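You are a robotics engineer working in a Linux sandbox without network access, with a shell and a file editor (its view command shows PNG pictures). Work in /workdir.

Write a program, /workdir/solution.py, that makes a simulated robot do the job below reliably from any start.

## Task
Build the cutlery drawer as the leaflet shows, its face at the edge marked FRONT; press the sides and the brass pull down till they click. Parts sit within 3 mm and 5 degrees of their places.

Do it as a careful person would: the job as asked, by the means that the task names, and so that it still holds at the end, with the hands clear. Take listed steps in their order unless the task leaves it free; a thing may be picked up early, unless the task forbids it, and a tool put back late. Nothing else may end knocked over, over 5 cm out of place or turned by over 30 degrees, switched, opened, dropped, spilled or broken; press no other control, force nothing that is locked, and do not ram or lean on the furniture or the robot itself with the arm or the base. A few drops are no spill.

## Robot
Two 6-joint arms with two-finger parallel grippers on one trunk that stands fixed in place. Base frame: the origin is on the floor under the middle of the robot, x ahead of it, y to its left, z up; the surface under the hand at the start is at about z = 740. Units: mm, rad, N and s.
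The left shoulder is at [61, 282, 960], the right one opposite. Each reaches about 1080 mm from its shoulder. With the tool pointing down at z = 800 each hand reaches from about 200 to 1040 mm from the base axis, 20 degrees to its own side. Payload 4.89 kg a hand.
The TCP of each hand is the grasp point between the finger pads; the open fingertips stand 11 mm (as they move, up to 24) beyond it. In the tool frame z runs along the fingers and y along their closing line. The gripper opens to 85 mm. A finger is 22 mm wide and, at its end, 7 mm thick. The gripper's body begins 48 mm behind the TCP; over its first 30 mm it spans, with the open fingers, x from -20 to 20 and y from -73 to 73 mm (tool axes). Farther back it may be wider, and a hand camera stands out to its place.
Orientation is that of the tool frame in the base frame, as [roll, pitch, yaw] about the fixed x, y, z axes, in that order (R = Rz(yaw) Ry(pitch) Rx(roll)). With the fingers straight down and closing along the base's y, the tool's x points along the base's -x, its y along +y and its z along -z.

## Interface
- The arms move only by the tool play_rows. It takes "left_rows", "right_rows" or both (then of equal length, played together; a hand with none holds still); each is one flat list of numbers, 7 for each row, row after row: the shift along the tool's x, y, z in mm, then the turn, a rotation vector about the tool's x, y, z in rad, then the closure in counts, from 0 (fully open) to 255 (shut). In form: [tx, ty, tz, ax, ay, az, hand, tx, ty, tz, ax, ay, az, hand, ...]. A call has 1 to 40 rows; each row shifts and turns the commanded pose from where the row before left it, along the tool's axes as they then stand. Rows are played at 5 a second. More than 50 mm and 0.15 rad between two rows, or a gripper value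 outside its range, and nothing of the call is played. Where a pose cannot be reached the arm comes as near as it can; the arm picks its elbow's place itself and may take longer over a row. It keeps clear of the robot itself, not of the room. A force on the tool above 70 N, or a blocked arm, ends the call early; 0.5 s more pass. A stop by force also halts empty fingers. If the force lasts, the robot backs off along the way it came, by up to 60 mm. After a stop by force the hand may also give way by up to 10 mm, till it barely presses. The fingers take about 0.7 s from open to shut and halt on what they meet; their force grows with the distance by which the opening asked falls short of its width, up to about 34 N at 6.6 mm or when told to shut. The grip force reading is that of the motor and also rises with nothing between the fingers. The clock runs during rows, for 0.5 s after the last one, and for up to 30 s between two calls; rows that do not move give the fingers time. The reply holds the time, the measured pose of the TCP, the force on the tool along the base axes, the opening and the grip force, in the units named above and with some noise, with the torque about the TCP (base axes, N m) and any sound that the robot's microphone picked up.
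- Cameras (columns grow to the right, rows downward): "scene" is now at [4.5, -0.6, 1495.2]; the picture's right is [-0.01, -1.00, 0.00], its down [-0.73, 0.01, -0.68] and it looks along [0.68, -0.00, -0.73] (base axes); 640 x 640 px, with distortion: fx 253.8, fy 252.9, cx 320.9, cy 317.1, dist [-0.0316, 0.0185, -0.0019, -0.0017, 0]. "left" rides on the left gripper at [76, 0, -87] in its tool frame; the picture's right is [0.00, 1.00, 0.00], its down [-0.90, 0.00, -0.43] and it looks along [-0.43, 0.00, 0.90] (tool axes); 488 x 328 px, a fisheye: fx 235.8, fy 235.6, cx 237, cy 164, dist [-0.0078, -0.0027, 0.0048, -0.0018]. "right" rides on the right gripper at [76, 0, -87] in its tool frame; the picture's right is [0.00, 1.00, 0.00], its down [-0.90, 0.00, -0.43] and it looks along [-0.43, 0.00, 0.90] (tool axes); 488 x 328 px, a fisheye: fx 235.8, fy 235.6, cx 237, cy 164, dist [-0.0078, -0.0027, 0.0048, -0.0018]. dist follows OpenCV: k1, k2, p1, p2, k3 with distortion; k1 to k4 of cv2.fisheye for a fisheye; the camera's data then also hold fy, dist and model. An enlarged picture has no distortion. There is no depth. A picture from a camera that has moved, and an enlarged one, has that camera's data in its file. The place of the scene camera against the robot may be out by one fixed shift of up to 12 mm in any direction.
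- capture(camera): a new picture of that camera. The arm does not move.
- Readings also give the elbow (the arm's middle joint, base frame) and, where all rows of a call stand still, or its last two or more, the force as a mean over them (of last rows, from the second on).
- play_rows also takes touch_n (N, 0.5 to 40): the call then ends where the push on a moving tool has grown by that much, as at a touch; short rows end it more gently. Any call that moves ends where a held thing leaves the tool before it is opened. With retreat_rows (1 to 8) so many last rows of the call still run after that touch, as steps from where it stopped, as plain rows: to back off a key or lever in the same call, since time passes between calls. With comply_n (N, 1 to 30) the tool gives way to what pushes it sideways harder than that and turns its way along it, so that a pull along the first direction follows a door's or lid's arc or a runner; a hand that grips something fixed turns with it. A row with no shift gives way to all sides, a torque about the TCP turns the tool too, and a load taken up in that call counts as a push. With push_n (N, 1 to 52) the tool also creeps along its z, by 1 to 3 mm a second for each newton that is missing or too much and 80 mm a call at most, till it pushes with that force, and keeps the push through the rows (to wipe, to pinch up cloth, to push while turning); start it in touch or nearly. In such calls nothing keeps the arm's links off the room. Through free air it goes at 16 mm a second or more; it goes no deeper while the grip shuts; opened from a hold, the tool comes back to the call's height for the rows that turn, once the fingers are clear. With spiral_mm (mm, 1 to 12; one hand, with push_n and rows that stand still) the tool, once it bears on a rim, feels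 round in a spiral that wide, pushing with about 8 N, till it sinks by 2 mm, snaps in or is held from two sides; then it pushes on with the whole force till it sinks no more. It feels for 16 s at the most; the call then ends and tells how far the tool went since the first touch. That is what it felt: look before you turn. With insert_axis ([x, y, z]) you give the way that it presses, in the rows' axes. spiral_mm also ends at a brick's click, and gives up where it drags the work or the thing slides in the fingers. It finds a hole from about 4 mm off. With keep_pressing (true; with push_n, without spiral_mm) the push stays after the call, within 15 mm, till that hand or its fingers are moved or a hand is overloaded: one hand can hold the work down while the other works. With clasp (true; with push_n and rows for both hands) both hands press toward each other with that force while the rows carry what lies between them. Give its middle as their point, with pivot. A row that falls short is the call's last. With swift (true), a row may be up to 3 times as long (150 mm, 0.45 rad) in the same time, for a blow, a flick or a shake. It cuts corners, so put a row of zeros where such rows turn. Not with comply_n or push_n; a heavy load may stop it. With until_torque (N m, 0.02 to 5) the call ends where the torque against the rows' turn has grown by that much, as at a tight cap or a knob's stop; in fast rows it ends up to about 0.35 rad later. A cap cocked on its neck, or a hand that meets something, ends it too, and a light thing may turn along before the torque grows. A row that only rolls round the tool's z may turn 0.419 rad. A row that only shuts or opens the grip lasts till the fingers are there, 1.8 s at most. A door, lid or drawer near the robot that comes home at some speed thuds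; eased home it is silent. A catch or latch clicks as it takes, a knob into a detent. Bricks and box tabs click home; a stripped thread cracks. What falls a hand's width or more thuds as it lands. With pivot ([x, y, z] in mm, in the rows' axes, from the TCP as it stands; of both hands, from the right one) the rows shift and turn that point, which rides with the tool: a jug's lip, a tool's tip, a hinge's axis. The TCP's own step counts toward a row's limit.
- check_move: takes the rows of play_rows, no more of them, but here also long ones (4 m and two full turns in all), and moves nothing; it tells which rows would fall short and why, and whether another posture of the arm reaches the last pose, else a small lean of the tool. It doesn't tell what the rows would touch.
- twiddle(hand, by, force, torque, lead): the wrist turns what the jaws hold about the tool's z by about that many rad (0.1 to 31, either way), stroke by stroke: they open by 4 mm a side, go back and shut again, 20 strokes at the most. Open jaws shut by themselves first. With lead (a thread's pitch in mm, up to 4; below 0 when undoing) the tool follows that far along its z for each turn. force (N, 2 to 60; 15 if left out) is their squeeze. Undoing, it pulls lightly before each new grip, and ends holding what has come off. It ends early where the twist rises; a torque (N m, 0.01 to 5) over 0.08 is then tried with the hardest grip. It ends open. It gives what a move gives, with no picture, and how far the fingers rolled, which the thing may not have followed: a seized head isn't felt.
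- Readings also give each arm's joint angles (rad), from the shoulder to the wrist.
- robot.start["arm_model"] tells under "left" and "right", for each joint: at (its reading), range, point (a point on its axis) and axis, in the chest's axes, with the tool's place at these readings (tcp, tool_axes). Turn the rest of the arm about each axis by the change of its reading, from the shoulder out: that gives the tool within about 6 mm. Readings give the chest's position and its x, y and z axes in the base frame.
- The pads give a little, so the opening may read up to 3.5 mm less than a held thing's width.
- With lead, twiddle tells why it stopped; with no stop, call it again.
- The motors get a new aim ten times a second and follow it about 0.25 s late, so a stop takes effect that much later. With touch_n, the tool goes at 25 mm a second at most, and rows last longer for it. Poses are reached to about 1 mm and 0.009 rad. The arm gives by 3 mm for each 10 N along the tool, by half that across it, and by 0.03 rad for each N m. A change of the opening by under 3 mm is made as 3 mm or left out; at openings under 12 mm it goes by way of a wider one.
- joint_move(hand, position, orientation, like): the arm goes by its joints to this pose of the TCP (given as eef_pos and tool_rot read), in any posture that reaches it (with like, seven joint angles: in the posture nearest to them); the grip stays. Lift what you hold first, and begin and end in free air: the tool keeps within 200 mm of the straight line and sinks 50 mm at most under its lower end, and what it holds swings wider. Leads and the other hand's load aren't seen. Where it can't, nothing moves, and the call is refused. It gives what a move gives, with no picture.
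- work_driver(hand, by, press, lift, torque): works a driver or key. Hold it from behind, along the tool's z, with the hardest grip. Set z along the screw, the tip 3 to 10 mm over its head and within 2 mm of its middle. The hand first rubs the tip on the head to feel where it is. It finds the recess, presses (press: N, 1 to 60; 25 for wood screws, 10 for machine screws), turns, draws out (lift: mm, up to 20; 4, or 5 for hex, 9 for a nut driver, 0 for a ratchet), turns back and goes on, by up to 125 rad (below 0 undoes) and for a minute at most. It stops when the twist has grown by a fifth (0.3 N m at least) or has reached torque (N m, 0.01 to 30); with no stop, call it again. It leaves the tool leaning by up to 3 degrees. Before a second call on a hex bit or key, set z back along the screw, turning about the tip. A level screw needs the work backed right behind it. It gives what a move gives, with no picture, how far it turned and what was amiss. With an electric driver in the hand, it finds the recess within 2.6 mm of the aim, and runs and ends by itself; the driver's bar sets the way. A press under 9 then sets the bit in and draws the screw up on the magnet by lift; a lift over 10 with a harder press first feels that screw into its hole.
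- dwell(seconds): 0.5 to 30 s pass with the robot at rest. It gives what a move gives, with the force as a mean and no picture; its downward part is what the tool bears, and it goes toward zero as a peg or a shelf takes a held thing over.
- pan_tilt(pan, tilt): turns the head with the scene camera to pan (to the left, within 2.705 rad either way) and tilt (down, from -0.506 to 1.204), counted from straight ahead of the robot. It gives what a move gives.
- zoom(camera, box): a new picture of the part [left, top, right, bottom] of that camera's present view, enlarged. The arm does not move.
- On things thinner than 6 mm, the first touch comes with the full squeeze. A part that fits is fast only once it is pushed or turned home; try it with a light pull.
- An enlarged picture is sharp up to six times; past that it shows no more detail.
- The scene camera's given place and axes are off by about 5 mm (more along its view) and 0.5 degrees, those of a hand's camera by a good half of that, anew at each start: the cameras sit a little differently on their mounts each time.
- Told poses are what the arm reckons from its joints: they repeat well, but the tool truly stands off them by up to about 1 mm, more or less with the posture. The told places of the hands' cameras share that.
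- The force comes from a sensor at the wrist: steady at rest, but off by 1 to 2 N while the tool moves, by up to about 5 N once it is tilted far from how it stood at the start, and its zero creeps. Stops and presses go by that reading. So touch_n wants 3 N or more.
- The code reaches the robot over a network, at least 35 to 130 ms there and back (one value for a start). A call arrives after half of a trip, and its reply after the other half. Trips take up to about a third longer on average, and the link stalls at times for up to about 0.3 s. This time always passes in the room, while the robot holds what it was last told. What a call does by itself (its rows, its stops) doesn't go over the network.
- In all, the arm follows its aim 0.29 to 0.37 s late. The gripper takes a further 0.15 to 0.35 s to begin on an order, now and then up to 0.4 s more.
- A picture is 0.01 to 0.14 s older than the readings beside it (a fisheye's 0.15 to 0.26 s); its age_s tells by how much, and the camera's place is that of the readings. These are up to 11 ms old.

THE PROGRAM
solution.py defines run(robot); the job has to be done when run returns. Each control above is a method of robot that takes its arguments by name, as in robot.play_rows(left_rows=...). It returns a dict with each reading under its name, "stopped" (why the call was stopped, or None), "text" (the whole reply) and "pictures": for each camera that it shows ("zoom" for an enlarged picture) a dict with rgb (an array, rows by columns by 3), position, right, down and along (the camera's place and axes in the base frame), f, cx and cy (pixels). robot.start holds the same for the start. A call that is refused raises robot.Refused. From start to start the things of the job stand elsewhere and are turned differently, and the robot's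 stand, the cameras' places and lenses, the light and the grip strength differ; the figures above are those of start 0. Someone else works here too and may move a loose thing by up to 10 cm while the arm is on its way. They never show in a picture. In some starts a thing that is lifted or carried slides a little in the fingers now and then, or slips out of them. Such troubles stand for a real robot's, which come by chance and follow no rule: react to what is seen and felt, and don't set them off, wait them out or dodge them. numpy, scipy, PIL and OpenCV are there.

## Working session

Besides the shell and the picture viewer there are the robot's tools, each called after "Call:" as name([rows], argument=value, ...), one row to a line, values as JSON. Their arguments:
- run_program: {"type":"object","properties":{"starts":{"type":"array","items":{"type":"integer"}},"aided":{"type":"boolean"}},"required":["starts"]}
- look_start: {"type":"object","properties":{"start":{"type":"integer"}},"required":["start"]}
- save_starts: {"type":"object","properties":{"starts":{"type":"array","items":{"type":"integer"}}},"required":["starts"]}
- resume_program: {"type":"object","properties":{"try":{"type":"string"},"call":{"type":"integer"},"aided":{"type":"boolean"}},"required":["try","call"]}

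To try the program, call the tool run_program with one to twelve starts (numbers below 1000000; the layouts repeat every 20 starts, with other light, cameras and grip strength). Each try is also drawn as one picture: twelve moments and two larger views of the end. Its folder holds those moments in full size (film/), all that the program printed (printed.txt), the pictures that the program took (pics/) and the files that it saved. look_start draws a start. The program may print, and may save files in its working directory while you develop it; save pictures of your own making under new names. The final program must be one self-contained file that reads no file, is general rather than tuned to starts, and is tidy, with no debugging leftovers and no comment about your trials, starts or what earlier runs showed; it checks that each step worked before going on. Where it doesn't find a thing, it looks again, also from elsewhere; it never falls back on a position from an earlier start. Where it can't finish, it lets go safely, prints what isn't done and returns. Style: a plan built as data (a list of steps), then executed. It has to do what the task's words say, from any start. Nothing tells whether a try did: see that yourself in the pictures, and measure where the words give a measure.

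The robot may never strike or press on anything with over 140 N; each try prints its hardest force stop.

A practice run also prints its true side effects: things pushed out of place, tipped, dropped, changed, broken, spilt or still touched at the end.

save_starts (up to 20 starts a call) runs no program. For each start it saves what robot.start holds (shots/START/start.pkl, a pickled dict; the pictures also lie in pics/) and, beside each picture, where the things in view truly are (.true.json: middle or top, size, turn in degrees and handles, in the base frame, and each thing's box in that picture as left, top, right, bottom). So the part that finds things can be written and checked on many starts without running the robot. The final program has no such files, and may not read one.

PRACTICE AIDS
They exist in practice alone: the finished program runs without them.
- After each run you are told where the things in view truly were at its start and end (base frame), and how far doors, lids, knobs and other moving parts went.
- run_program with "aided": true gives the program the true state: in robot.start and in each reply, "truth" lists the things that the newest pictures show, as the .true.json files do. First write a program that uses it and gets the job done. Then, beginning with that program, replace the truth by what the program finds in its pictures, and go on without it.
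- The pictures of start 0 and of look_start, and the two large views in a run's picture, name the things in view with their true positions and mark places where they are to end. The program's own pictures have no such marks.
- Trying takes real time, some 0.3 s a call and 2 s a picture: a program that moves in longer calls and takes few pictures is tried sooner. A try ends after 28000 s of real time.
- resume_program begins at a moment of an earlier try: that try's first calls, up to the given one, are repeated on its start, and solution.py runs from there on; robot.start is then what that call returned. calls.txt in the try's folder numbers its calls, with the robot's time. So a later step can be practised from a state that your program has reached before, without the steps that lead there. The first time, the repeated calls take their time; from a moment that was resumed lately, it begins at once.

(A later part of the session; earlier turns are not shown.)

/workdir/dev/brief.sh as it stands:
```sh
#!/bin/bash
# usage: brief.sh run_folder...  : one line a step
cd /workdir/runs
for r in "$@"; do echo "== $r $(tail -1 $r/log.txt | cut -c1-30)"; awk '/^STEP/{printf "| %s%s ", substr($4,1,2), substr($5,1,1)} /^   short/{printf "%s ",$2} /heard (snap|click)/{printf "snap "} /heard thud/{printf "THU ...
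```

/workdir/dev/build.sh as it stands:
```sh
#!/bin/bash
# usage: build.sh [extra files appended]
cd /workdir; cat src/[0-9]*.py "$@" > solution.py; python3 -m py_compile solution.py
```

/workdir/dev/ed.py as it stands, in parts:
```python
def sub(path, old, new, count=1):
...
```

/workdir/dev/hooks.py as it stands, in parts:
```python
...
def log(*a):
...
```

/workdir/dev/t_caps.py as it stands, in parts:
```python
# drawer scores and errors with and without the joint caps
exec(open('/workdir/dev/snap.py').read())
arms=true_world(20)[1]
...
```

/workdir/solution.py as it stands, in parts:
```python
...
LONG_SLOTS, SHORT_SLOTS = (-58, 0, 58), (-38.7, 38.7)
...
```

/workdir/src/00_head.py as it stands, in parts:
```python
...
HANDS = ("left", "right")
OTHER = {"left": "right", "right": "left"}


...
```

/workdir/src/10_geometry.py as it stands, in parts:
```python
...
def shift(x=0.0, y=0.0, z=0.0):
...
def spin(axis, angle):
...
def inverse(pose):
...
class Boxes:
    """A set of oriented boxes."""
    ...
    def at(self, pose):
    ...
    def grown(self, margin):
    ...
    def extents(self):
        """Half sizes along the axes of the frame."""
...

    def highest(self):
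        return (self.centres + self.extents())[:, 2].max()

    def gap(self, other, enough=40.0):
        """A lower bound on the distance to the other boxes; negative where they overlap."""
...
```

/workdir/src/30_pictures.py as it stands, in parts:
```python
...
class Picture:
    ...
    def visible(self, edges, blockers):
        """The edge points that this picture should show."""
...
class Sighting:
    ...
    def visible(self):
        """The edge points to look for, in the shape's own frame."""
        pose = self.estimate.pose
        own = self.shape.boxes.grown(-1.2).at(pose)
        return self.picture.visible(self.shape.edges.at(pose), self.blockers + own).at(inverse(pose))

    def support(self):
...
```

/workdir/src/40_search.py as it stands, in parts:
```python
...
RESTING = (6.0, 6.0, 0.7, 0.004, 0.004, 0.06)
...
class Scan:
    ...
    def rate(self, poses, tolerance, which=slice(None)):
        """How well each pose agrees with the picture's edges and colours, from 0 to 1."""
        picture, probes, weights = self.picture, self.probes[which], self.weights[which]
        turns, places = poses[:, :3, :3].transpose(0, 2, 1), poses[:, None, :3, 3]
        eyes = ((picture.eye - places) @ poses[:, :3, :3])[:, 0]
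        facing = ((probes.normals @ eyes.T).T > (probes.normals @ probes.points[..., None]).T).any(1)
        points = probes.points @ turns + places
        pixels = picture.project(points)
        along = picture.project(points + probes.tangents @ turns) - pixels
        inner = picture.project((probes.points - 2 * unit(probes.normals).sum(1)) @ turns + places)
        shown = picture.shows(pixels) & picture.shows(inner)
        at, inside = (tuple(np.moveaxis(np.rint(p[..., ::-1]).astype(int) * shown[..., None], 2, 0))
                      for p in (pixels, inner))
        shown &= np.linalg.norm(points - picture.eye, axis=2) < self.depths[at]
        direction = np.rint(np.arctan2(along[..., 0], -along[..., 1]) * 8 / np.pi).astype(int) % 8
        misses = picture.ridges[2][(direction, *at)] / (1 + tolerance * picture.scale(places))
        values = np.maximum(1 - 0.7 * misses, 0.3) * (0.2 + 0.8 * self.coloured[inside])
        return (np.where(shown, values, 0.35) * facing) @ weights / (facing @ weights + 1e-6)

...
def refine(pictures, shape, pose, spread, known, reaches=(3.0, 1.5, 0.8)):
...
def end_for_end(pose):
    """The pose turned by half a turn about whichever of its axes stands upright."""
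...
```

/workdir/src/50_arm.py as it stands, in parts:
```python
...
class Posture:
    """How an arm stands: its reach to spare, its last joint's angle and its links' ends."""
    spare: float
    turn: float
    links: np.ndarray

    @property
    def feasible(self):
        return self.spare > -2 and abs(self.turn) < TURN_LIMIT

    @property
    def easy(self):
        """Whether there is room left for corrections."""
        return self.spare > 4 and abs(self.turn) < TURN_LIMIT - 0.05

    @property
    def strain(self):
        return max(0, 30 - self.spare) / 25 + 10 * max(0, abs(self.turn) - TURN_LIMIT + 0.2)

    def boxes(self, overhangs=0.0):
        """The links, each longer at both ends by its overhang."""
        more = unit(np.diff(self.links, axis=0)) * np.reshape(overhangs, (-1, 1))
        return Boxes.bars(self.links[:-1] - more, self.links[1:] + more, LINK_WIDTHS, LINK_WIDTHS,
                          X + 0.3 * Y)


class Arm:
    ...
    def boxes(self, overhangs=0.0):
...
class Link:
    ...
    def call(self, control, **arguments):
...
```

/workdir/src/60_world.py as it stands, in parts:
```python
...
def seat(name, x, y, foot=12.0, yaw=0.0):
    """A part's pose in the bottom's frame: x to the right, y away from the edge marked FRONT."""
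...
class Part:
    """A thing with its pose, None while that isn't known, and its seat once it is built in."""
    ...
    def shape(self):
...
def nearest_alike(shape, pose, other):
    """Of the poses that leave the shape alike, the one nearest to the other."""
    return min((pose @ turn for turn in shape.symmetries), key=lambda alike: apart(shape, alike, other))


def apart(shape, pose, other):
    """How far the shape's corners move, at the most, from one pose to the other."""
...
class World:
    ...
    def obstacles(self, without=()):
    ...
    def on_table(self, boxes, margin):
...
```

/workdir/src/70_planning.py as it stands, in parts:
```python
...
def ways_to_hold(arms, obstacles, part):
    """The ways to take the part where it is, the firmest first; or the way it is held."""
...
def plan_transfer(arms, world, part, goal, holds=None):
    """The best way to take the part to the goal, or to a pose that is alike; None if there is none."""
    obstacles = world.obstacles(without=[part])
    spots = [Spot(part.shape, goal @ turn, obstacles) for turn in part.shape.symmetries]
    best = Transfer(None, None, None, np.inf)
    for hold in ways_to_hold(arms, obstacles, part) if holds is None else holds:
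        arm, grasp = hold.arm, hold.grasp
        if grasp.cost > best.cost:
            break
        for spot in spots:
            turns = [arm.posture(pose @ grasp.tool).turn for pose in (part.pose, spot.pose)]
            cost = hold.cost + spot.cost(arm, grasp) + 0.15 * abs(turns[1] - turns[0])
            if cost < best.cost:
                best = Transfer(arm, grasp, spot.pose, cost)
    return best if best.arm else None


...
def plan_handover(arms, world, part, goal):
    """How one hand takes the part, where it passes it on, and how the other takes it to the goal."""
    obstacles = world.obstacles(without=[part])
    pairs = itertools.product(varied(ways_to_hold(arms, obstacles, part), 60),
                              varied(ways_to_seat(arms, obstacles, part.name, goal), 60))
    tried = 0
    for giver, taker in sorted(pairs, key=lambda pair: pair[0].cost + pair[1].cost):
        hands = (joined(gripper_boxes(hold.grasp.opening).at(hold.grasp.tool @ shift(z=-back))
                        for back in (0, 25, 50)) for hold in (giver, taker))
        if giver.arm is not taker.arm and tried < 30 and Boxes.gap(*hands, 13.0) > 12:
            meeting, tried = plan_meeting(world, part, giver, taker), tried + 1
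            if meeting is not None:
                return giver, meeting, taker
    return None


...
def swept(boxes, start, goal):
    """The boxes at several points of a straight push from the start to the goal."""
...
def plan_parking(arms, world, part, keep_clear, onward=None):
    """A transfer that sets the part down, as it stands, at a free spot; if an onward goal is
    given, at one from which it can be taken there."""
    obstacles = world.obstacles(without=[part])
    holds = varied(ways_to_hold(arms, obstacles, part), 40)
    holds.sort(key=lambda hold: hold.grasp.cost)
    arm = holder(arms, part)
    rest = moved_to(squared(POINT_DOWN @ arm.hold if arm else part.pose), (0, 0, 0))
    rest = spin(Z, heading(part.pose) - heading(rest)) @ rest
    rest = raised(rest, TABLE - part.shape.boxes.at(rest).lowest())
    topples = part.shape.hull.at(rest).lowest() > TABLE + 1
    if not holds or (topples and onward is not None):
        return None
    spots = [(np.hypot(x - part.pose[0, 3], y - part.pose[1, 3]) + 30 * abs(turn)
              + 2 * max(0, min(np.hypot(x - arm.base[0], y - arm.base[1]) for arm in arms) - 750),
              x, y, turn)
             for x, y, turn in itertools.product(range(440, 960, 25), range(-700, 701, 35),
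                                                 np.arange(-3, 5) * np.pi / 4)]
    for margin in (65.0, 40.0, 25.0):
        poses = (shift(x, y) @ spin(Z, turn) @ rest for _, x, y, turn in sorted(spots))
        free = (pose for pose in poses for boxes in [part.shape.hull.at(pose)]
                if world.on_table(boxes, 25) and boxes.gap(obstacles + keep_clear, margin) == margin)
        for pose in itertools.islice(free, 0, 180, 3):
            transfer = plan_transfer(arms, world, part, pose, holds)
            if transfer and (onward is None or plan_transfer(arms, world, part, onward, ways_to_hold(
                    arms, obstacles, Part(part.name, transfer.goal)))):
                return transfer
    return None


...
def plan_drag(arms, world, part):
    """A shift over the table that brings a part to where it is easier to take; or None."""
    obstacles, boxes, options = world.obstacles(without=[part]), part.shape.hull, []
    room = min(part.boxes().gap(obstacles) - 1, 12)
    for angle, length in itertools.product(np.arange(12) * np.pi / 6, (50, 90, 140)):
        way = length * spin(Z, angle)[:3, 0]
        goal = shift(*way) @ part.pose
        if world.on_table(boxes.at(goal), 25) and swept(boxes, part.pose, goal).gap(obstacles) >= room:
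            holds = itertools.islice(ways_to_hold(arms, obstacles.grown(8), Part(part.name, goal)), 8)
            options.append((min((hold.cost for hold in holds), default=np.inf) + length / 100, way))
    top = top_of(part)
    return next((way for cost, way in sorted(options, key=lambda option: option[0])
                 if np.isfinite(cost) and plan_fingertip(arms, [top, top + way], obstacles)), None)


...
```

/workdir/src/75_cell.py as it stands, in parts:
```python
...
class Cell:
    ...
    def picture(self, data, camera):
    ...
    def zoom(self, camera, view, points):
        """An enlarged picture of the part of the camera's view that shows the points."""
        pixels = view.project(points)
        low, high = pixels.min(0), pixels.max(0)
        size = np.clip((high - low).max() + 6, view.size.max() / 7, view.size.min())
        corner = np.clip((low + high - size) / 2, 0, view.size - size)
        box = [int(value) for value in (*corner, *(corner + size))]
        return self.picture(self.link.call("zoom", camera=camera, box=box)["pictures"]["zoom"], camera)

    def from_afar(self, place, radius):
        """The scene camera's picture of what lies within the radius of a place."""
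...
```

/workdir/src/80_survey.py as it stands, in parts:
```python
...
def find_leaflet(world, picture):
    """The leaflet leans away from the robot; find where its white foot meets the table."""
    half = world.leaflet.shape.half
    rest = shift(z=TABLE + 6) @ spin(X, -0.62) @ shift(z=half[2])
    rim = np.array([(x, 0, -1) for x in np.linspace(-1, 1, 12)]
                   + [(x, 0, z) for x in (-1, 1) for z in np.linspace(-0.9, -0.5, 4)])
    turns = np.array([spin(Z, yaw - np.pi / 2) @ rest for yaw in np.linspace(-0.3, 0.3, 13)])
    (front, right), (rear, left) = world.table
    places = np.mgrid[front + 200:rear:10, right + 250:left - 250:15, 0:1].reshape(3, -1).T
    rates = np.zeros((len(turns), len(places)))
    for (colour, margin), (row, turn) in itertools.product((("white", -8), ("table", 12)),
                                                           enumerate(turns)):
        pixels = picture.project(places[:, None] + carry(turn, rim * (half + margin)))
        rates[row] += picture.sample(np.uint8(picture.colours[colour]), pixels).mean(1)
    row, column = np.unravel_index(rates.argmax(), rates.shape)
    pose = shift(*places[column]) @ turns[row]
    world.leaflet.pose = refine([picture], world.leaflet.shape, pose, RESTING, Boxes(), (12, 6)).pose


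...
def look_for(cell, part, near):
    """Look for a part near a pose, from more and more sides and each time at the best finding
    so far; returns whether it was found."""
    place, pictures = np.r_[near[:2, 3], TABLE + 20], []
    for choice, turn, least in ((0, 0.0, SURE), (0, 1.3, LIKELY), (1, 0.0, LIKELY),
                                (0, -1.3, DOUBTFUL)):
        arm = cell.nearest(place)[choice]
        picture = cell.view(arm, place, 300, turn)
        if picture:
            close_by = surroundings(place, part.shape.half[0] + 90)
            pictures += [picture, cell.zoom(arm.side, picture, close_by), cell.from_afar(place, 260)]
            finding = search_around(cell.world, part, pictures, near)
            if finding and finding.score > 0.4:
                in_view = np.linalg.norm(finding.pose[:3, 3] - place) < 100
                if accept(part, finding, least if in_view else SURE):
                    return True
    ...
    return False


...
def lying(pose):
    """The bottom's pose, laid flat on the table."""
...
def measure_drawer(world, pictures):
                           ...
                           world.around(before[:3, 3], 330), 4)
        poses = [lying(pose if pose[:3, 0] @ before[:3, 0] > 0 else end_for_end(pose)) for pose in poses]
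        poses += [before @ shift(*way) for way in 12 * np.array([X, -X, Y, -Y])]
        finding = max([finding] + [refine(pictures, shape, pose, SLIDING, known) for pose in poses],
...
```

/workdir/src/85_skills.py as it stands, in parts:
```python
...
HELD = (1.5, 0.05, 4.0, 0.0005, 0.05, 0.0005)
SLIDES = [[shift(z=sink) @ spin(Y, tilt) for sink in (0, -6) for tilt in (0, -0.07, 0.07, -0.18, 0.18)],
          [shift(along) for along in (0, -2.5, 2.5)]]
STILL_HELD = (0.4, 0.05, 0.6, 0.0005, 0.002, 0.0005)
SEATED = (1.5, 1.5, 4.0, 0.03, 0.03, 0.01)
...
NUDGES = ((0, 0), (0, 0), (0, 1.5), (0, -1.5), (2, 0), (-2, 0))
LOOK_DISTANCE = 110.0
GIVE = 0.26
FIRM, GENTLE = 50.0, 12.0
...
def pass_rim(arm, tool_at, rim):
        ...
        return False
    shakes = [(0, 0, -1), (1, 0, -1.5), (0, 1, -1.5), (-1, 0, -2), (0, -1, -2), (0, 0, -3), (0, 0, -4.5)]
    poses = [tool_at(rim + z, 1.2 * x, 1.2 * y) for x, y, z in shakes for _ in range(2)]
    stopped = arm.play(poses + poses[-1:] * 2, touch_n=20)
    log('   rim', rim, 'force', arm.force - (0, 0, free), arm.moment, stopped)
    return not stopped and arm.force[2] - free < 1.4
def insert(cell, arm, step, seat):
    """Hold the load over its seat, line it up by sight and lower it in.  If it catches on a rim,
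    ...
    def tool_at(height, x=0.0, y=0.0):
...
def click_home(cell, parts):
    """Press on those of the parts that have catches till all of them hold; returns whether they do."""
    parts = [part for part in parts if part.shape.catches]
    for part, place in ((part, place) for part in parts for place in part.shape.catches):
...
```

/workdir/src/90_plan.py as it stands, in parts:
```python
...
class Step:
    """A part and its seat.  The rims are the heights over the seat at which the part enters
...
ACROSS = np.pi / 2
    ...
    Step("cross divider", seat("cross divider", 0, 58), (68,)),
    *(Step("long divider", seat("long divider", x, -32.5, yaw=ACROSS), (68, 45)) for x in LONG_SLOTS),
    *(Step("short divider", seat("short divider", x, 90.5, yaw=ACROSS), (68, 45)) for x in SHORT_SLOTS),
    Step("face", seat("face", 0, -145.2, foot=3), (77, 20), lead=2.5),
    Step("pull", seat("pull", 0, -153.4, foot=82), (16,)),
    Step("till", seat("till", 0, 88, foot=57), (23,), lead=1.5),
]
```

```bash
cd /workdir && export OMP_NUM_THREADS=1 OPENBLAS_NUM_THREADS=1 && python3 - <<'E'
import sys; sys.path.insert(0,'/workdir/dev')
from ed import *
sub('00_head.py','''OTHER = {"left": "right", "right": "left"}
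''','')
sub('10_geometry.py','''    def highest(self):
        return (self.centres + self.extents())[:, 2].max()

''','')
sub('50_arm.py','''    @property
    def moment(self):
        return np.array(self.link.readings[f"{self.side}_moment"])

''','')
sub('85_skills.py','arm.moment, stopped','arm.link.readings[arm.side + "_moment"], stopped')
sub('30_pictures.py','''        own = self.shape.boxes.grown(-1.2).at(pose)
        return self.picture.visible(self.shape.edges.at(pose), self.blockers + own).at(inverse(pose))
''','''        blockers = self.blockers + self.shape.boxes.grown(-1.2).at(pose)
        return self.picture.visible(self.shape.edges.at(pose), blockers).at(inverse(pose))
''')
sub('40_search.py','''        facing = ((probes.normals @ eyes.T).T > (probes.normals @ probes.points[..., None]).T).any(1)
''','''        planes = probes.normals @ probes.points[..., None]
        facing = ((probes.normals @ eyes.T).T > planes.T).any(1)
''')
sub('60_world.py','''    return min((pose @ turn for turn in shape.symmetries), key=lambda alike: apart(shape, alike, other))
''','''    likes = (pose @ turn for turn in shape.symmetries)
    return min(likes, key=lambda alike: apart(shape, alike, other))
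''')
sub('70_planning.py','''    """The best way to take the part to the goal, or to a pose that is alike; None if there is none."""
''','''    """The best way to take the part to the goal, or to a pose that is alike; or None."""
''')
sub('70_planning.py','''    """How one hand takes the part, where it passes it on, and how the other takes it to the goal."""
''','''    """How one hand takes the part, where it passes it on, and how the other seats it; or None."""
''')
sub('70_planning.py','''    for margin in (65.0, 40.0, 25.0):
        poses = (shift(x, y) @ spin(Z, turn) @ rest for _, x, y, turn in sorted(spots))
        free = (pose for pose in poses for boxes in [part.shape.hull.at(pose)]
                if world.on_table(boxes, 25) and boxes.gap(obstacles + keep_clear, margin) == margin)
        for pose in itertools.islice(free, 0, 180, 3):
            transfer = plan_transfer(arms, world, part, pose, holds)
            if transfer and (onward is None or plan_transfer(arms, world, part, onward, ways_to_hold(
                    arms, obstacles, Part(part.name, transfer.goal)))):
                return transfer
    return None
''','''
    def leads_on(pose):
        holds_there = ways_to_hold(arms, obstacles, Part(part.name, pose))
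        return plan_transfer(arms, world, part, onward, holds_there) is not None

    taken = obstacles + keep_clear
    for margin in (65.0, 40.0, 25.0):
        poses = (shift(x, y) @ spin(Z, turn) @ rest for _, x, y, turn in sorted(spots))
        free = (pose for pose in poses for boxes in [part.shape.hull.at(pose)]
                if world.on_table(boxes, 25) and boxes.gap(taken, margin) == margin)
        for pose in itertools.islice(free, 0, 180, 3):
            transfer = plan_transfer(arms, world, part, pose, holds)
            if transfer and (onward is None or leads_on(transfer.goal)):
                return transfer
    return None
''')
sub('70_planning.py','''        if world.on_table(boxes.at(goal), 25) and swept(boxes, part.pose, goal).gap(obstacles) >= room:
            holds = itertools.islice(ways_to_hold(arms, obstacles.grown(8), Part(part.name, goal)), 8)
            options.append((min((hold.cost for hold in holds), default=np.inf) + length / 100, way))
''','''        path = swept(boxes, part.pose, goal)
        if world.on_table(boxes.at(goal), 25) and path.gap(obstacles) >= room:
            holds = ways_to_hold(arms, obstacles.grown(8), Part(part.name, goal))
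            cost = min((hold.cost for hold in itertools.islice(holds, 8)), default=np.inf)
            options.append((cost + length / 100, way))
''')
sub('75_cell.py','''        return self.picture(self.link.call("zoom", camera=camera, box=box)["pictures"]["zoom"], camera)
''','''        reply = self.link.call("zoom", camera=camera, box=box)
        return self.picture(reply["pictures"]["zoom"], camera)
''')
sub('80_survey.py','''    world.leaflet.pose = refine([picture], world.leaflet.shape, pose, RESTING, Boxes(), (12, 6)).pose
''','''    finding = refine([picture], world.leaflet.shape, pose, RESTING, Boxes(), (12, 6))
    world.leaflet.pose = finding.pose
''')
sub('80_survey.py','''            pictures += [picture, cell.zoom(arm.side, picture, close_by), cell.from_afar(place, 260)]
''','''            pictures += [picture, cell.zoom(arm.side, picture, close_by),
                         cell.from_afar(place, 260)]
''')
sub('80_survey.py','''        poses = [lying(pose if pose[:3, 0] @ before[:3, 0] > 0 else end_for_end(pose)) for pose in poses]
''','''        poses = [lying(nearest_alike(shape, pose, before)) for pose in poses]
''')
sub('85_skills.py','''SLIDES = [[shift(z=sink) @ spin(Y, tilt) for sink in (0, -6) for tilt in (0, -0.07, 0.07, -0.18, 0.18)],
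''','''SLIDES = [[shift(z=sink) @ spin(Y, tilt)
           for sink in (0, -6) for tilt in (0, -0.07, 0.07, -0.18, 0.18)],
''')
sub('85_skills.py','''    shakes = [(0, 0, -1), (1, 0, -1.5), (0, 1, -1.5), (-1, 0, -2), (0, -1, -2), (0, 0, -3), (0, 0, -4.5)]
    poses = [tool_at(rim + z, 1.2 * x, 1.2 * y) for x, y, z in shakes for _ in range(2)]
''','''    poses = [tool_at(rim + z, x, y) for x, y, z in SHAKES for _ in range(2)]
''')
sub('85_skills.py','''LOOK_DISTANCE = 110.0
''','''SHAKES = ((0, 0, -1), (1.2, 0, -1.5), (0, 1.2, -1.5), (-1.2, 0, -2), (0, -1.2, -2), (0, 0, -3),
          (0, 0, -4.5))
LOOK_DISTANCE = 110.0
''')
sub('85_skills.py','''    """Press on those of the parts that have catches till all of them hold; returns whether they do."""
''','''    """Press on those of the parts that have catches till all hold; returns whether they do."""
''')
sub('90_plan.py','''    *(Step("long divider", seat("long divider", x, -32.5, yaw=ACROSS), (68, 45)) for x in LONG_SLOTS),
    *(Step("short divider", seat("short divider", x, 90.5, yaw=ACROSS), (68, 45)) for x in SHORT_SLOTS),
''','''    *(Step("long divider", seat("long divider", x, -32.5, yaw=ACROSS), (68, 45))
      for x in LONG_SLOTS),
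    *(Step("short divider", seat("short divider", x, 90.5, yaw=ACROSS), (68, 45))
      for x in SHORT_SLOTS),
''')
E
awk 'length>100 && !/^ *log\(/ {print FILENAME":"FNR": "length}' src/*.py
cat > dev/final.sh <<'E'
#!/bin/bash
cd /workdir; cat src/[0-9]*.py | grep -v '^ *log(' | sed -e :a -e '/^\n*$/{$d;N;ba' -e '}' > solution.py; python3 -m py_compile solution.py
E
bash dev/build.sh dev/hooks.py dev/hooks2.py
```

```text
(no output)
```

Call:
run_program(starts=[120,133,125,128,129,131,132,135,136,138,126,137])

```text
start 120: the program ran to its end; ended at 2793 s after 1145 calls; force stops 0; side effects: none; picture: runs/022_start120/film.png
truly, at the start (base frame, mm): drawer bottom middle [842.0, 29.0, 746.0], turned -90.0 degrees; inner front middle [725.0, -295.0, 784.0], turned -90.0 degrees; drawer back middle [770.0, -295.0, 784.0], turned -90.0 degrees; cross divider middle [620.0, -49.0, 762.0], turned 67.0 degrees; long divider middle [815.0, 310.0, 772.0], turned 0.0 degrees; long divider middle [815.0, 348.0, 772.0], turned 0.0 degrees; long divider middle [815.0, 386.0, 772.0], turned 0.0 degrees; short divider middle [769.0, 424.0, 772.0], turned 0.0 degrees; short divider middle [861.0, 424.0, 772.0], turned 0.0 degrees; drawer face middle [832.0, -295.0, 797.0], turned -90.0 degrees; top till middle [1065.0, -342.0, 751.0], turned -63.0 degrees; left drawer side middle [815.0, 269.0, 779.0], turned -90.0 degrees; right drawer side middle [815.0, 225.0, 779.0], turned -90.0 degrees; edge pull middle [960.0, 338.0, 748.0], turned 96.0 degrees
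truly, at the end (base frame, mm): drawer bottom middle [702.0, 29.0, 746.0], turned -90.0 degrees; inner front middle [725.0, -295.0, 784.0], turned -90.0 degrees; drawer back middle [770.0, -295.0, 784.0], turned -90.0 degrees; cross divider middle [639.0, 419.0, 762.0], turned 67.0 degrees; long divider middle [815.0, 310.0, 772.0], turned 0.0 degrees; long divider middle [815.0, 348.0, 772.0], turned 0.0 degrees; long divider middle [815.0, 386.0, 772.0], turned 0.0 degrees; short divider middle [769.0, 424.0, 772.0], turned 0.0 degrees; short divider middle [861.0, 424.0, 772.0], turned 0.0 degrees; drawer face middle [832.0, -304.0, 797.0], turned -90.0 degrees; top till middle [1065.0, -342.0, 751.0], turned -63.0 degrees; left drawer side middle [702.0, 152.0, 782.0], turned -90.0 degrees; right drawer side middle [703.0, -123.0, 772.0], turned -90.0 degrees; edge pull middle [960.0, 338.0, 748.0], turned 96.0 degrees
Given up: the right side isn't to be seen. Not done: building in the right side, building in the inner front, building in the back, building in the cross divider, building in the long divider, building in the long divider, building in the long divider, building in the short divider, building in the short divider, building in the face, building in the pull, building in the till, making sure of the catches.

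start 133: the program ran to its end; ended at 3445 s after 1439 calls; force stops 0; side effects: none; picture: runs/022_start133/film.png
truly, at the start (base frame, mm): drawer bottom middle [804.0, -12.0, 746.0], turned 84.0 degrees; inner front middle [775.0, -345.0, 784.0], turned -90.0 degrees; drawer back middle [820.0, -345.0, 784.0], turned -90.0 degrees; cross divider middle [651.0, -299.0, 762.0], turned -62.0 degrees; long divider middle [865.0, 260.0, 772.0], turned 0.0 degrees; long divider middle [865.0, 298.0, 772.0], turned 0.0 degrees; long divider middle [865.0, 336.0, 772.0], turned 0.0 degrees; short divider middle [819.0, 374.0, 772.0], turned 0.0 degrees; short divider middle [911.0, 374.0, 772.0], turned 0.0 degrees; drawer face middle [882.0, -345.0, 797.0], turned -90.0 degrees; top till middle [1017.0, -411.0, 751.0], turned 64.0 degrees; left drawer side middle [865.0, 219.0, 779.0], turned -90.0 degrees; right drawer side middle [865.0, 175.0, 779.0], turned -90.0 degrees; edge pull middle [950.0, 460.0, 748.0], turned -65.0 degrees
truly, at the end (base frame, mm): drawer bottom middle [748.0, -19.0, 746.0], turned 76.0 degrees; inner front middle [868.0, -48.0, 786.0], turned 76.0 degrees; drawer back middle [629.0, 10.0, 786.0], turned 76.0 degrees; cross divider middle [693.0, -5.0, 774.0], turned 76.0 degrees; long divider middle [767.0, -83.0, 774.0], turned -14.0 degrees; long divider middle [781.0, -26.0, 774.0], turned -14.0 degrees; long divider middle [795.0, 30.0, 774.0], turned -14.0 degrees; short divider middle [652.0, -35.0, 774.0], turned -14.0 degrees; short divider middle [671.0, 41.0, 774.0], turned -14.0 degrees; drawer face middle [878.0, -50.0, 790.0], turned 76.0 degrees; top till middle [1017.0, -411.0, 751.0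], turned 64.0 degrees; left drawer side middle [719.0, -139.0, 782.0], turned 76.0 degrees; right drawer side middle [778.0, 100.0, 782.0], turned 76.0 degrees; edge pull middle [904.0, 562.0, 748.0], turned -51.0 degrees
Given up: no hand can take the pull to its seat. Not done: building in the pull, building in the till, making sure of the catches.

start 125: the program ran to its end; ended at 730 s after 494 calls; force stops 0; side effects: none; picture: runs/022_start125/film.png
truly, at the start (base frame, mm): drawer bottom middle [804.0, -21.0, 746.0], turned -87.0 degrees; inner front middle [675.0, -345.0, 784.0], turned -90.0 degrees; drawer back middle [720.0, -345.0, 784.0], turned -90.0 degrees; cross divider middle [535.0, -127.0, 762.0], turned 87.0 degrees; long divider middle [765.0, 260.0, 772.0], turned 0.0 degrees; long divider middle [765.0, 298.0, 772.0], turned 0.0 degrees; long divider middle [765.0, 336.0, 772.0], turned 0.0 degrees; short divider middle [719.0, 374.0, 772.0], turned 0.0 degrees; short divider middle [811.0, 374.0, 772.0], turned 0.0 degrees; drawer face middle [782.0, -345.0, 797.0], turned -90.0 degrees; top till middle [935.0, -387.0, 751.0], turned 158.0 degrees; left drawer side middle [765.0, 219.0, 779.0], turned -90.0 degrees; right drawer side middle [765.0, 175.0, 779.0], turned -90.0 degrees; edge pull middle [956.0, 201.0, 748.0], turned 111.0 degrees
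truly, at the end (base frame, mm): drawer bottom middle [689.0, -39.0, 746.0], turned -87.0 degrees; inner front middle [566.0, -46.0, 786.0], turned -87.0 degrees; drawer back middle [812.0, -32.0, 786.0], turned -87.0 degrees; cross divider middle [747.0, -36.0, 774.0], turned -87.0 degrees; long divider middle [654.0, 17.0, 774.0], turned 3.0 degrees; long divider middle [657.0, -41.0, 774.0], turned 3.0 degrees; long divider middle [660.0, -99.0, 774.0], turned 3.0 degrees; short divider middle [778.0, 4.0, 774.0], turned 3.0 degrees; short divider middle [782.0, -73.0, 774.0], turned 3.0 degrees; drawer face middle [555.0, -47.0, 790.0], turned -87.0 degrees; top till middle [776.0, -35.0, 808.0], turned -87.0 degrees; left drawer side middle [682.0, 83.0, 782.0], turned -87.0 degrees; right drawer side middle [695.0, -162.0, 782.0], turned -87.0 degrees; edge pull middle [534.0, -48.0, 829.0], turned -87.0 degrees

start 128: the program ran to its end; ended at 790 s after 519 calls; force stops 0; side effects: none; picture: runs/022_start128/film.png
truly, at the start (base frame, mm): drawer bottom middle [694.0, -77.0, 746.0], turned 99.0 degrees; inner front middle [725.0, -395.0, 784.0], turned -90.0 degrees; drawer back middle [770.0, -395.0, 784.0], turned -90.0 degrees; cross divider middle [726.0, -234.0, 762.0], turned -179.0 degrees; long divider middle [815.0, 210.0, 772.0], turned 0.0 degrees; long divider middle [815.0, 248.0, 772.0], turned 0.0 degrees; long divider middle [815.0, 286.0, 772.0], turned 0.0 degrees; short divider middle [769.0, 324.0, 772.0], turned 0.0 degrees; short divider middle [861.0, 324.0, 772.0], turned 0.0 degrees; drawer face middle [898.0, -395.0, 787.0], turned 87.0 degrees; top till middle [1068.0, -407.0, 751.0],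 turned 96.0 degrees; left drawer side middle [815.0, 169.0, 779.0], turned -90.0 degrees; right drawer side middle [815.0, 125.0, 779.0], turned -90.0 degrees; edge pull middle [920.0, -75.0, 748.0], turned -153.0 degrees
truly, at the end (base frame, mm): drawer bottom middle [694.0, -77.0, 746.0], turned 99.0 degrees; inner front middle [816.0, -58.0, 786.0], turned 99.0 degrees; drawer back middle [572.0, -96.0, 786.0], turned 98.0 degrees; cross divider middle [637.0, -86.0, 774.0], turned 99.0 degrees; long divider middle [735.0, -130.0, 774.0], turned 9.0 degrees; long divider middle [718.0, -15.0, 774.0], turned 9.0 degrees; long divider middle [726.0, -72.0, 774.0], turned 9.0 degrees; short divider middle [610.0, -129.0, 774.0], turned 9.0 degrees; short divider middle [599.0, -52.0, 774.0], turned 9.0 degrees; drawer face middle [826.0, -57.0, 790.0], turned 99.0 degrees; top till middle [607.0, -90.0, 808.0], turned 99.0 degrees; left drawer side middle [712.0, -199.0, 782.0], turned 99.0 degrees; right drawer side middle [676.0, 45.0, 782.0], turned 99.0 degrees; edge pull middle [846.0, -54.0, 830.0], turned 99.0 degrees

start 129: the program ran to its end; ended at 954 s after 627 calls; force stops 0; side effects: none; picture: runs/022_start129/film.png
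truly, at the start (base frame, mm): drawer bottom middle [689.0, 104.0, 746.0], turned -94.0 degrees; inner front middle [625.0, -245.0, 784.0], turned -90.0 degrees; drawer back middle [670.0, -245.0, 784.0], turned -90.0 degrees; cross divider middle [692.0, 50.0, 774.0], turned 167.0 degrees; long divider middle [715.0, 360.0, 772.0], turned 0.0 degrees; long divider middle [715.0, 398.0, 772.0], turned 0.0 degrees; long divider middle [715.0, 436.0, 772.0], turned 0.0 degrees; short divider middle [669.0, 474.0, 772.0], turned 0.0 degrees; short divider middle [761.0, 474.0, 772.0], turned 0.0 degrees; drawer face middle [732.0, -245.0, 797.0], turned -90.0 degrees; top till middle [891.0, -259.0, 751.0], turned -109.0 degrees; left drawer side middle [715.0, 319.0, 779.0], turned -90.0 degrees; right drawer side middle [715.0, 275.0, 779.0], turned -90.0 degrees; edge pull middle [1008.0, 349.0, 748.0], turned 148.0 degrees
truly, at the end (base frame, mm): drawer bottom middle [669.0, 63.0, 746.0], turned -94.0 degrees; inner front middle [546.0, 72.0, 786.0], turned -94.0 degrees; drawer back middle [792.0, 55.0, 786.0], turned -94.0 degrees; cross divider middle [727.0, 60.0, 774.0], turned -94.0 degrees; long divider middle [640.0, 124.0, 774.0], turned -4.0 degrees; long divider middle [636.0, 66.0, 774.0], turned -4.0 degrees; long divider middle [632.0, 8.0, 774.0], turned -4.0 degrees; short divider middle [762.0, 96.0, 774.0], turned -4.0 degrees; short divider middle [757.0, 19.0, 774.0], turned -4.0 degrees; drawer face middle [535.0, 72.0, 790.0], turned -94.0 degrees; top till middle [757.0, 58.0, 808.0], turned -94.0 degrees; left drawer side middle [677.0, 186.0, 782.0], turned -94.0 degrees; right drawer side middle [660.0, -59.0, 782.0], turned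 -94.0 degrees; edge pull middle [515.0, 74.0, 830.0], turned -94.0 degrees

start 131: the program ran to its end; ended at 654 s after 406 calls; force stops 0; side effects: none; picture: runs/022_start131/film.png
truly, at the start (base frame, mm): drawer bottom middle [701.0, 65.0, 746.0], turned -83.0 degrees; inner front middle [625.0, -245.0, 784.0], turned -90.0 degrees; drawer back middle [670.0, -245.0, 784.0], turned -90.0 degrees; cross divider middle [516.0, -213.0, 762.0], turned -130.0 degrees; long divider middle [715.0, 360.0, 772.0], turned 0.0 degrees; long divider middle [715.0, 398.0, 772.0], turned 0.0 degrees; long divider middle [715.0, 436.0, 772.0], turned 0.0 degrees; short divider middle [669.0, 474.0, 772.0], turned 0.0 degrees; short divider middle [761.0, 474.0, 772.0], turned 0.0 degrees; drawer face middle [732.0, -245.0, 797.0], turned -90.0 degrees; top till middle [961.0, -244.0, 751.0], turned -86.0 degrees; left drawer side middle [715.0, 319.0, 779.0], turned -90.0 degrees; right drawer side middle [715.0, 275.0, 779.0], turned -90.0 degrees; edge pull middle [968.0, 450.0, 748.0], turned -26.0 degrees
truly, at the end (base frame, mm): drawer bottom middle [636.0, 66.0, 746.0], turned -84.0 degrees; inner front middle [513.0, 54.0, 786.0], turned -84.0 degrees; drawer back middle [758.0, 79.0, 786.0], turned -84.0 degrees; cross divider middle [694.0, 73.0, 774.0], turned -84.0 degrees; long divider middle [598.0, 121.0, 774.0], turned 6.0 degrees; long divider middle [610.0, 5.0, 774.0], turned 6.0 degrees; long divider middle [604.0, 63.0, 774.0], turned 6.0 degrees; short divider middle [722.0, 114.0, 774.0], turned 6.0 degrees; short divider middle [730.0, 37.0, 774.0], turned 6.0 degrees; drawer face middle [639.0, -432.0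, 787.0], turned -174.0 degrees; top till middle [961.0, -244.0, 751.0], turned -86.0 degrees; left drawer side middle [623.0, 189.0, 782.0], turned -84.0 degrees; right drawer side middle [648.0, -56.0, 782.0], turned -84.0 degrees; edge pull middle [968.0, 450.0, 748.0], turned -26.0 degrees
Given up: the right hand has no clear way. Not done: building in the face, building in the pull, building in the till, making sure of the catches.

start 132: the program ran to its end; ended at 867 s after 539 calls; force stops 0; side effects: none; picture: runs/022_start132/film.png
truly, at the start (base frame, mm): drawer bottom middle [629.0, -112.0, 746.0], turned 178.0 degrees; inner front middle [625.0, -445.0, 784.0], turned -90.0 degrees; drawer back middle [670.0, -445.0, 784.0], turned -90.0 degrees; cross divider middle [519.0, -386.0, 762.0], turned 58.0 degrees; long divider middle [715.0, 160.0, 772.0], turned 0.0 degrees; long divider middle [715.0, 198.0, 772.0], turned 0.0 degrees; long divider middle [715.0, 236.0, 772.0], turned 0.0 degrees; short divider middle [669.0, 274.0, 772.0], turned 0.0 degrees; short divider middle [761.0, 274.0, 772.0], turned 0.0 degrees; drawer face middle [732.0, -445.0, 797.0], turned -90.0 degrees; top till middle [883.0, -400.0, 751.0], turned 91.0 degrees; left drawer side middle [715.0, 119.0, 779.0], turned -90.0 degrees; right drawer side middle [715.0, 75.0, 779.0], turned -90.0 degrees; edge pull middle [840.0, 349.0, 748.0], turned -9.0 degrees
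truly, at the end (base frame, mm): drawer bottom middle [618.0, -130.0, 746.0], turned 180.0 degrees; inner front middle [618.0, -6.0, 786.0], turned 180.0 degrees; drawer back middle [618.0, -253.0, 786.0], turned 180.0 degrees; cross divider middle [618.0, -188.0, 774.0], turned 0.0 degrees; long divider middle [676.0, -96.0, 774.0], turned -90.0 degrees; long divider middle [560.0, -97.0, 774.0], turned -90.0 degrees; long divider middle [618.0, -97.0, 774.0], turned -90.0 degrees; short divider middle [657.0, -221.0, 774.0], turned -90.0 degrees; short divider middle [579.0, -220.0, 774.0], turned -90.0 degrees; drawer face middle [619.0, 4.0, 790.0], turned 180.0 degrees; top till middle [618.0, -218.0, 808.0], turned 180.0 degrees; left drawer side middle [741.0, -130.0, 782.0], turned 180.0 degrees; right drawer side middle [495.0, -130.0, 782.0], turned 180.0 degrees; edge pull middle [619.0, 25.0, 829.0], turned 180.0 degrees

start 135: the program ran to its end; ended at 325 s after 175 calls; force stops 0; side effects: none; picture: runs/022_start135/film.png
truly, at the start (base frame, mm): drawer bottom middle [783.0, -29.0, 746.0], turned -100.0 degrees; inner front middle [725.0, -345.0, 784.0], turned -90.0 degrees; drawer back middle [770.0, -345.0, 784.0], turned -90.0 degrees; cross divider middle [617.0, -324.0, 762.0], turned -93.0 degrees; long divider middle [815.0, 260.0, 772.0], turned 0.0 degrees; long divider middle [815.0, 298.0, 772.0], turned 0.0 degrees; long divider middle [815.0, 336.0, 772.0], turned 0.0 degrees; short divider middle [769.0, 374.0, 772.0], turned 0.0 degrees; short divider middle [861.0, 374.0, 772.0], turned 0.0 degrees; drawer face middle [832.0, -345.0, 797.0], turned -90.0 degrees; top till middle [986.0,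 -425.0, 751.0], turned 53.0 degrees; left drawer side middle [815.0, 219.0, 779.0], turned -90.0 degrees; right drawer side middle [815.0, 175.0, 779.0], turned -90.0 degrees; edge pull middle [635.0, 302.0, 748.0], turned -104.0 degrees
truly, at the end (base frame, mm): drawer bottom middle [725.0, -10.0, 746.0], turned -100.0 degrees; inner front middle [725.0, -345.0, 784.0], turned -90.0 degrees; drawer back middle [770.0, -345.0, 784.0], turned -90.0 degrees; cross divider middle [618.0, -330.0, 762.0], turned -94.0 degrees; long divider middle [815.0, 260.0, 772.0], turned 0.0 degrees; long divider middle [815.0, 298.0, 772.0], turned 0.0 degrees; long divider middle [815.0, 336.0, 772.0], turned 0.0 degrees; short divider middle [769.0, 374.0, 772.0], turned 0.0 degrees; short divider middle [861.0, 374.0, 772.0], turned 0.0 degrees; drawer face middle [832.0, -345.0, 797.0], turned -90.0 degrees; top till middle [986.0, -425.0, 751.0], turned 53.0 degrees; left drawer side middle [746.0, 112.0, 782.0], turned -100.0 degrees; right drawer side middle [704.0, -78.0, 759.0], turned -68.0 degrees; edge pull middle [635.0, 302.0, 748.0], turned -104.0 degrees
Given up: the right side stands otherwise than it seemed. Not done: building in the right side, building in the inner front, building in the back, building in the cross divider, building in the long divider, building in the long divider, building in the long divider, building in the short divider, building in the short divider, building in the face, building in the pull, building in the till, making sure of the catches.

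start 136: the program ran to its end; ended at 282 s after 164 calls; force stops 0; side effects: dr side0 is still touched; picture: runs/022_start136/film.png
truly, at the start (base frame, mm): drawer bottom middle [708.0, -55.0, 746.0], turned -87.0 degrees; inner front middle [625.0, -395.0, 784.0], turned -90.0 degrees; drawer back middle [670.0, -395.0, 784.0], turned -90.0 degrees; cross divider middle [580.0, -395.0, 772.0], turned -90.0 degrees; long divider middle [715.0, 210.0, 772.0], turned 0.0 degrees; long divider middle [715.0, 248.0, 772.0], turned 0.0 degrees; long divider middle [715.0, 286.0, 772.0], turned 0.0 degrees; short divider middle [669.0, 324.0, 772.0], turned 0.0 degrees; short divider middle [761.0, 324.0, 772.0], turned 0.0 degrees; drawer face middle [732.0, -395.0, 797.0], turned -90.0 degrees; top till middle [838.0, -354.0, 751.0], turned -110.0 degrees; left drawer side middle [715.0, 169.0, 779.0], turned -90.0 degrees; right drawer side middle [715.0, 125.0, 779.0], turned -90.0 degrees; edge pull middle [775.0, 401.0, 748.0], turned 86.0 degrees
truly, at the end (base frame, mm): drawer bottom middle [639.0, -96.0, 746.0], turned -86.0 degrees; inner front middle [625.0, -395.0, 784.0], turned -90.0 degrees; drawer back middle [670.0, -395.0, 784.0], turned -90.0 degrees; cross divider middle [580.0, -395.0, 772.0], turned -90.0 degrees; long divider middle [715.0, 210.0, 772.0], turned 0.0 degrees; long divider middle [715.0, 248.0, 772.0], turned 0.0 degrees; long divider middle [715.0, 286.0, 772.0], turned 0.0 degrees; short divider middle [669.0, 324.0, 772.0], turned 0.0 degrees; short divider middle [761.0, 324.0, 772.0], turned 0.0 degrees; drawer face middle [732.0, -395.0, 797.0], turned -90.0 degrees; top till middle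 [838.0, -354.0, 751.0], turned -110.0 degrees; left drawer side middle [420.0, 680.0, 1016.0], turned -90.0 degrees; right drawer side middle [715.0, 125.0, 779.0], turned -90.0 degrees; edge pull middle [775.0, 401.0, 748.0], turned 86.0 degrees
Given up: there was nothing to press on. Not done: building in the left side, building in the right side, building in the inner front, building in the back, building in the cross divider, building in the long divider, building in the long divider, building in the long divider, building in the short divider, building in the short divider, building in the face, building in the pull, building in the till, making sure of the catches.

start 138: the program ran to its end; ended at 720 s after 477 calls; force stops 0; side effects: none; picture: runs/022_start138/film.png
truly, at the start (base frame, mm): drawer bottom middle [673.0, 20.0, 746.0], turned -3.0 degrees; inner front middle [625.0, -295.0, 784.0], turned -90.0 degrees; drawer back middle [670.0, -295.0, 784.0], turned -90.0 degrees; cross divider middle [477.0, -164.0, 762.0], turned -101.0 degrees; long divider middle [715.0, 310.0, 772.0], turned 0.0 degrees; long divider middle [715.0, 348.0, 772.0], turned 0.0 degrees; long divider middle [715.0, 386.0, 772.0], turned 0.0 degrees; short divider middle [669.0, 424.0, 772.0], turned 0.0 degrees; short divider middle [761.0, 424.0, 772.0], turned 0.0 degrees; drawer face middle [732.0, -295.0, 797.0], turned -90.0 degrees; top till middle [956.0, -303.0, 751.0], turned 133.0 degrees; left drawer side middle [715.0, 269.0, 779.0], turned -90.0 degrees; right drawer side middle [715.0, 225.0, 779.0], turned -90.0 degrees; edge pull middle [877.0, 378.0, 748.0], turned -34.0 degrees
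truly, at the end (base frame, mm): drawer bottom middle [674.0, 20.0, 746.0], turned -3.0 degrees; inner front middle [667.0, -103.0, 786.0], turned -3.0 degrees; drawer back middle [680.0, 143.0, 786.0], turned -3.0 degrees; cross divider middle [677.0, 78.0, 774.0], turned -3.0 degrees; long divider middle [614.0, -10.0, 774.0], turned -93.0 degrees; long divider middle [730.0, -16.0, 774.0], turned -93.0 degrees; long divider middle [672.0, -13.0, 774.0], turned -93.0 degrees; short divider middle [640.0, 112.0, 774.0], turned -92.0 degrees; short divider middle [718.0, 109.0, 774.0], turned -93.0 degrees; drawer face middle [667.0, -114.0, 790.0], turned -3.0 degrees; top till middle [679.0, 108.0, 808.0], turned 177.0 degrees; left drawer side middle [551.0, 26.0, 782.0], turned -3.0 degrees; right drawer side middle [797.0, 13.0, 782.0], turned -3.0 degrees; edge pull middle [666.0, -135.0, 829.0], turned -3.0 degrees

start 126: the program ran to its end; ended at 755 s after 511 calls; force stops 0; side effects: none; picture: runs/022_start126/film.png
truly, at the start (base frame, mm): drawer bottom middle [772.0, -73.0, 746.0], turned -83.0 degrees; inner front middle [675.0, -395.0, 784.0], turned -90.0 degrees; drawer back middle [720.0, -395.0, 784.0], turned -90.0 degrees; cross divider middle [616.0, -174.0, 772.0], turned -145.0 degrees; long divider middle [765.0, 210.0, 772.0], turned 0.0 degrees; long divider middle [765.0, 248.0, 772.0], turned 0.0 degrees; long divider middle [765.0, 286.0, 772.0], turned 0.0 degrees; short divider middle [719.0, 324.0, 772.0], turned 0.0 degrees; short divider middle [811.0, 324.0, 772.0], turned 0.0 degrees; drawer face middle [782.0, -395.0, 797.0], turned -90.0 degrees; top till middle [941.0, -440.0, 751.0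], turned -94.0 degrees; left drawer side middle [765.0, 169.0, 779.0], turned -90.0 degrees; right drawer side middle [765.0, 125.0, 779.0], turned -90.0 degrees; edge pull middle [1011.0, 216.0, 748.0], turned 98.0 degrees
truly, at the end (base frame, mm): drawer bottom middle [680.0, -92.0, 746.0], turned -83.0 degrees; inner front middle [558.0, -108.0, 786.0], turned -83.0 degrees; drawer back middle [802.0, -75.0, 786.0], turned -83.0 degrees; cross divider middle [737.0, -84.0, 774.0], turned -83.0 degrees; long divider middle [640.0, -39.0, 774.0], turned 8.0 degrees; long divider middle [655.0, -154.0, 774.0], turned 8.0 degrees; long divider middle [648.0, -96.0, 774.0], turned 8.0 degrees; short divider middle [764.0, -41.0, 774.0], turned 8.0 degrees; short divider middle [774.0, -118.0, 774.0], turned 8.0 degrees; drawer face middle [548.0, -110.0, 790.0], turned -83.0 degrees; top till middle [767.0, -80.0, 808.0], turned -83.0 degrees; left drawer side middle [664.0, 30.0, 782.0], turned -82.0 degrees; right drawer side middle [696.0, -214.0, 782.0], turned -82.0 degrees; edge pull middle [527.0, -113.0, 829.0], turned -83.0 degrees

start 137: the program ran to its end; ended at 829 s after 500 calls; force stops 0; side effects: none; picture: runs/022_start137/film.png
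truly, at the start (base frame, mm): drawer bottom middle [806.0, 4.0, 746.0], turned 93.0 degrees; inner front middle [725.0, -345.0, 784.0], turned -90.0 degrees; drawer back middle [770.0, -345.0, 784.0], turned -90.0 degrees; cross divider middle [787.0, -172.0, 762.0], turned -179.0 degrees; long divider middle [815.0, 260.0, 772.0], turned 0.0 degrees; long divider middle [815.0, 298.0, 772.0], turned 0.0 degrees; long divider middle [815.0, 336.0, 772.0], turned 0.0 degrees; short divider middle [769.0, 374.0, 772.0], turned 0.0 degrees; short divider middle [861.0, 374.0, 772.0], turned 0.0 degrees; drawer face middle [832.0, -345.0, 797.0], turned -90.0 degrees; top till middle [1002.0, -367.0, 751.0], turned -158.0 degrees; left drawer side middle [815.0, 219.0, 779.0], turned -90.0 degrees; right drawer side middle [815.0, 175.0, 779.0], turned -90.0 degrees; edge pull middle [1100.0, 312.0, 748.0], turned -172.0 degrees
truly, at the end (base frame, mm): drawer bottom middle [714.0, -54.0, 746.0], turned 93.0 degrees; inner front middle [837.0, -46.0, 786.0], turned 93.0 degrees; drawer back middle [591.0, -61.0, 786.0], turned 93.0 degrees; cross divider middle [656.0, -57.0, 774.0], turned 93.0 degrees; long divider middle [750.0, -110.0, 774.0], turned 3.0 degrees; long divider middle [746.0, -52.0, 774.0], turned 3.0 degrees; long divider middle [744.0, 6.0, 774.0], turned 3.0 degrees; short divider middle [626.0, -97.0, 774.0], turned 4.0 degrees; short divider middle [622.0, -20.0, 774.0], turned 4.0 degrees; drawer face middle [847.0, -46.0, 790.0], turned 93.0 degrees; top till middle [627.0, -58.0, 808.0], turned -87.0 degrees; left drawer side middle [721.0, -177.0, 782.0], turned 93.0 degrees; right drawer side middle [707.0, 69.0, 782.0], turned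 93.0 degrees; edge pull middle [868.0, -45.0, 829.0], turned 93.0 degrees
```

```bash
cd /workdir; bash dev/brief.sh 022_start{120,133,131,135,136} | cut -c1-1100
```

```text
== 022_start120 end 2793 1145 cpu 1156.2096820
|  |  set_down drag | les snap 13.7 | ris <the right side slipped out of the left hand> find <the right side isn't to be seen> find <the right side isn't to be seen> find <the right side isn't to be seen> find <the right side isn't to be seen> find <the right side isn't to be seen> find <the right side isn't to be seen> find <the right side isn't to be seen> find <the right side isn't to be seen> find <the right side isn't to be seen> find <the right side isn't to be seen> find <the right side isn't to be seen> |  
== 022_start133 end 3445 1439 cpu 1475.3198925
|  |  drag | les 12.5 11.7 10.8 9.2 2.5 press snap | ris hand_over <the right side slipped out of the right hand> find hand_over <the right side stands otherwise than it seemed> hand_over <the right side slipped out of the right hand> find hand_over <the right side isn't where it was> hand_over <the right side isn't where it was> hand_over 1.9 press snap | inf -0.8 | ba -0.4 | crd -0.3 | lod 5.3 | lod 0.4 | lod 1.4 | shd 0.4 | shd 0.1 | fa -0.6 | pu <the pull stands otherwise than it seemed> drag find drag find drag find drag find <no hand can take the pull to its seat> find drag find drag find drag find drag find <no hand can take the pull to its seat> find drag find drag find drag find drag find <no hand can take the pull to its seat> find drag find drag find drag find drag find <no hand can take the pull to its seat> find drag find drag find drag find drag find <no hand can take the p
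== 022_start131 end 654 406 cpu 77.044542124
|  |  set_down drag | les 1.6 press snap | ris 1.7 press snap | inf 0.5 | ba 0.8 | crd 0.1 | lod 0.4 | lod 0.2 | lod 0.5 | shd 0.4 | shd 1.0 | fa <the drawer isn't where it was> <the right hand has no clear way> <the right hand has no clear way> <the right hand has no clear way> <the right hand has no clear way> <the right hand has no clear way> <the right hand has no clear way> <the right hand has no clear way> <the right hand has no clear way> <the right hand has no clear way> <the right hand has no clear way> <the right hand has no clear way> |  set_down 
== 022_start135 end 325 175 cpu 81.877185908
|  |  drag | les 0.6 press snap | ris <the right side slipped out of the left hand> find hand_over <the right side stands otherwise than it seemed> hand_over <the right side stands otherwise than it seemed> hand_over <the right side stands otherwise than it seemed> hand_over <the right side stands otherwise than it seemed> hand_over <the right side stands otherwise than it seemed> hand_over <the right side stands otherwise than it seemed> hand_over <the right side stands otherwise than it seemed> hand_over <the right side stands otherwise than it seemed> hand_over <the right side stands otherwise than it seemed> hand_over <the right side stands otherwise than it seemed> hand_over <the right side stands otherwise than it seemed> |  set_down <the right side slipped out of the right hand> 
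== 022_start136 end 282 164 cpu 47.596102586
|  |  drag | les -0.9 press press <there was nothing to press on> press <there was nothing to press on> press <there was nothing to press on> press <there was nothing to press on> press <there was nothing to press on> press <there was nothing to press on> press <there was nothing to press on> press <there was nothing to press on> press <there was nothing to press on> press <there was nothing to press on> press <there was nothing to press on> press <there was nothing to press on> |  
```

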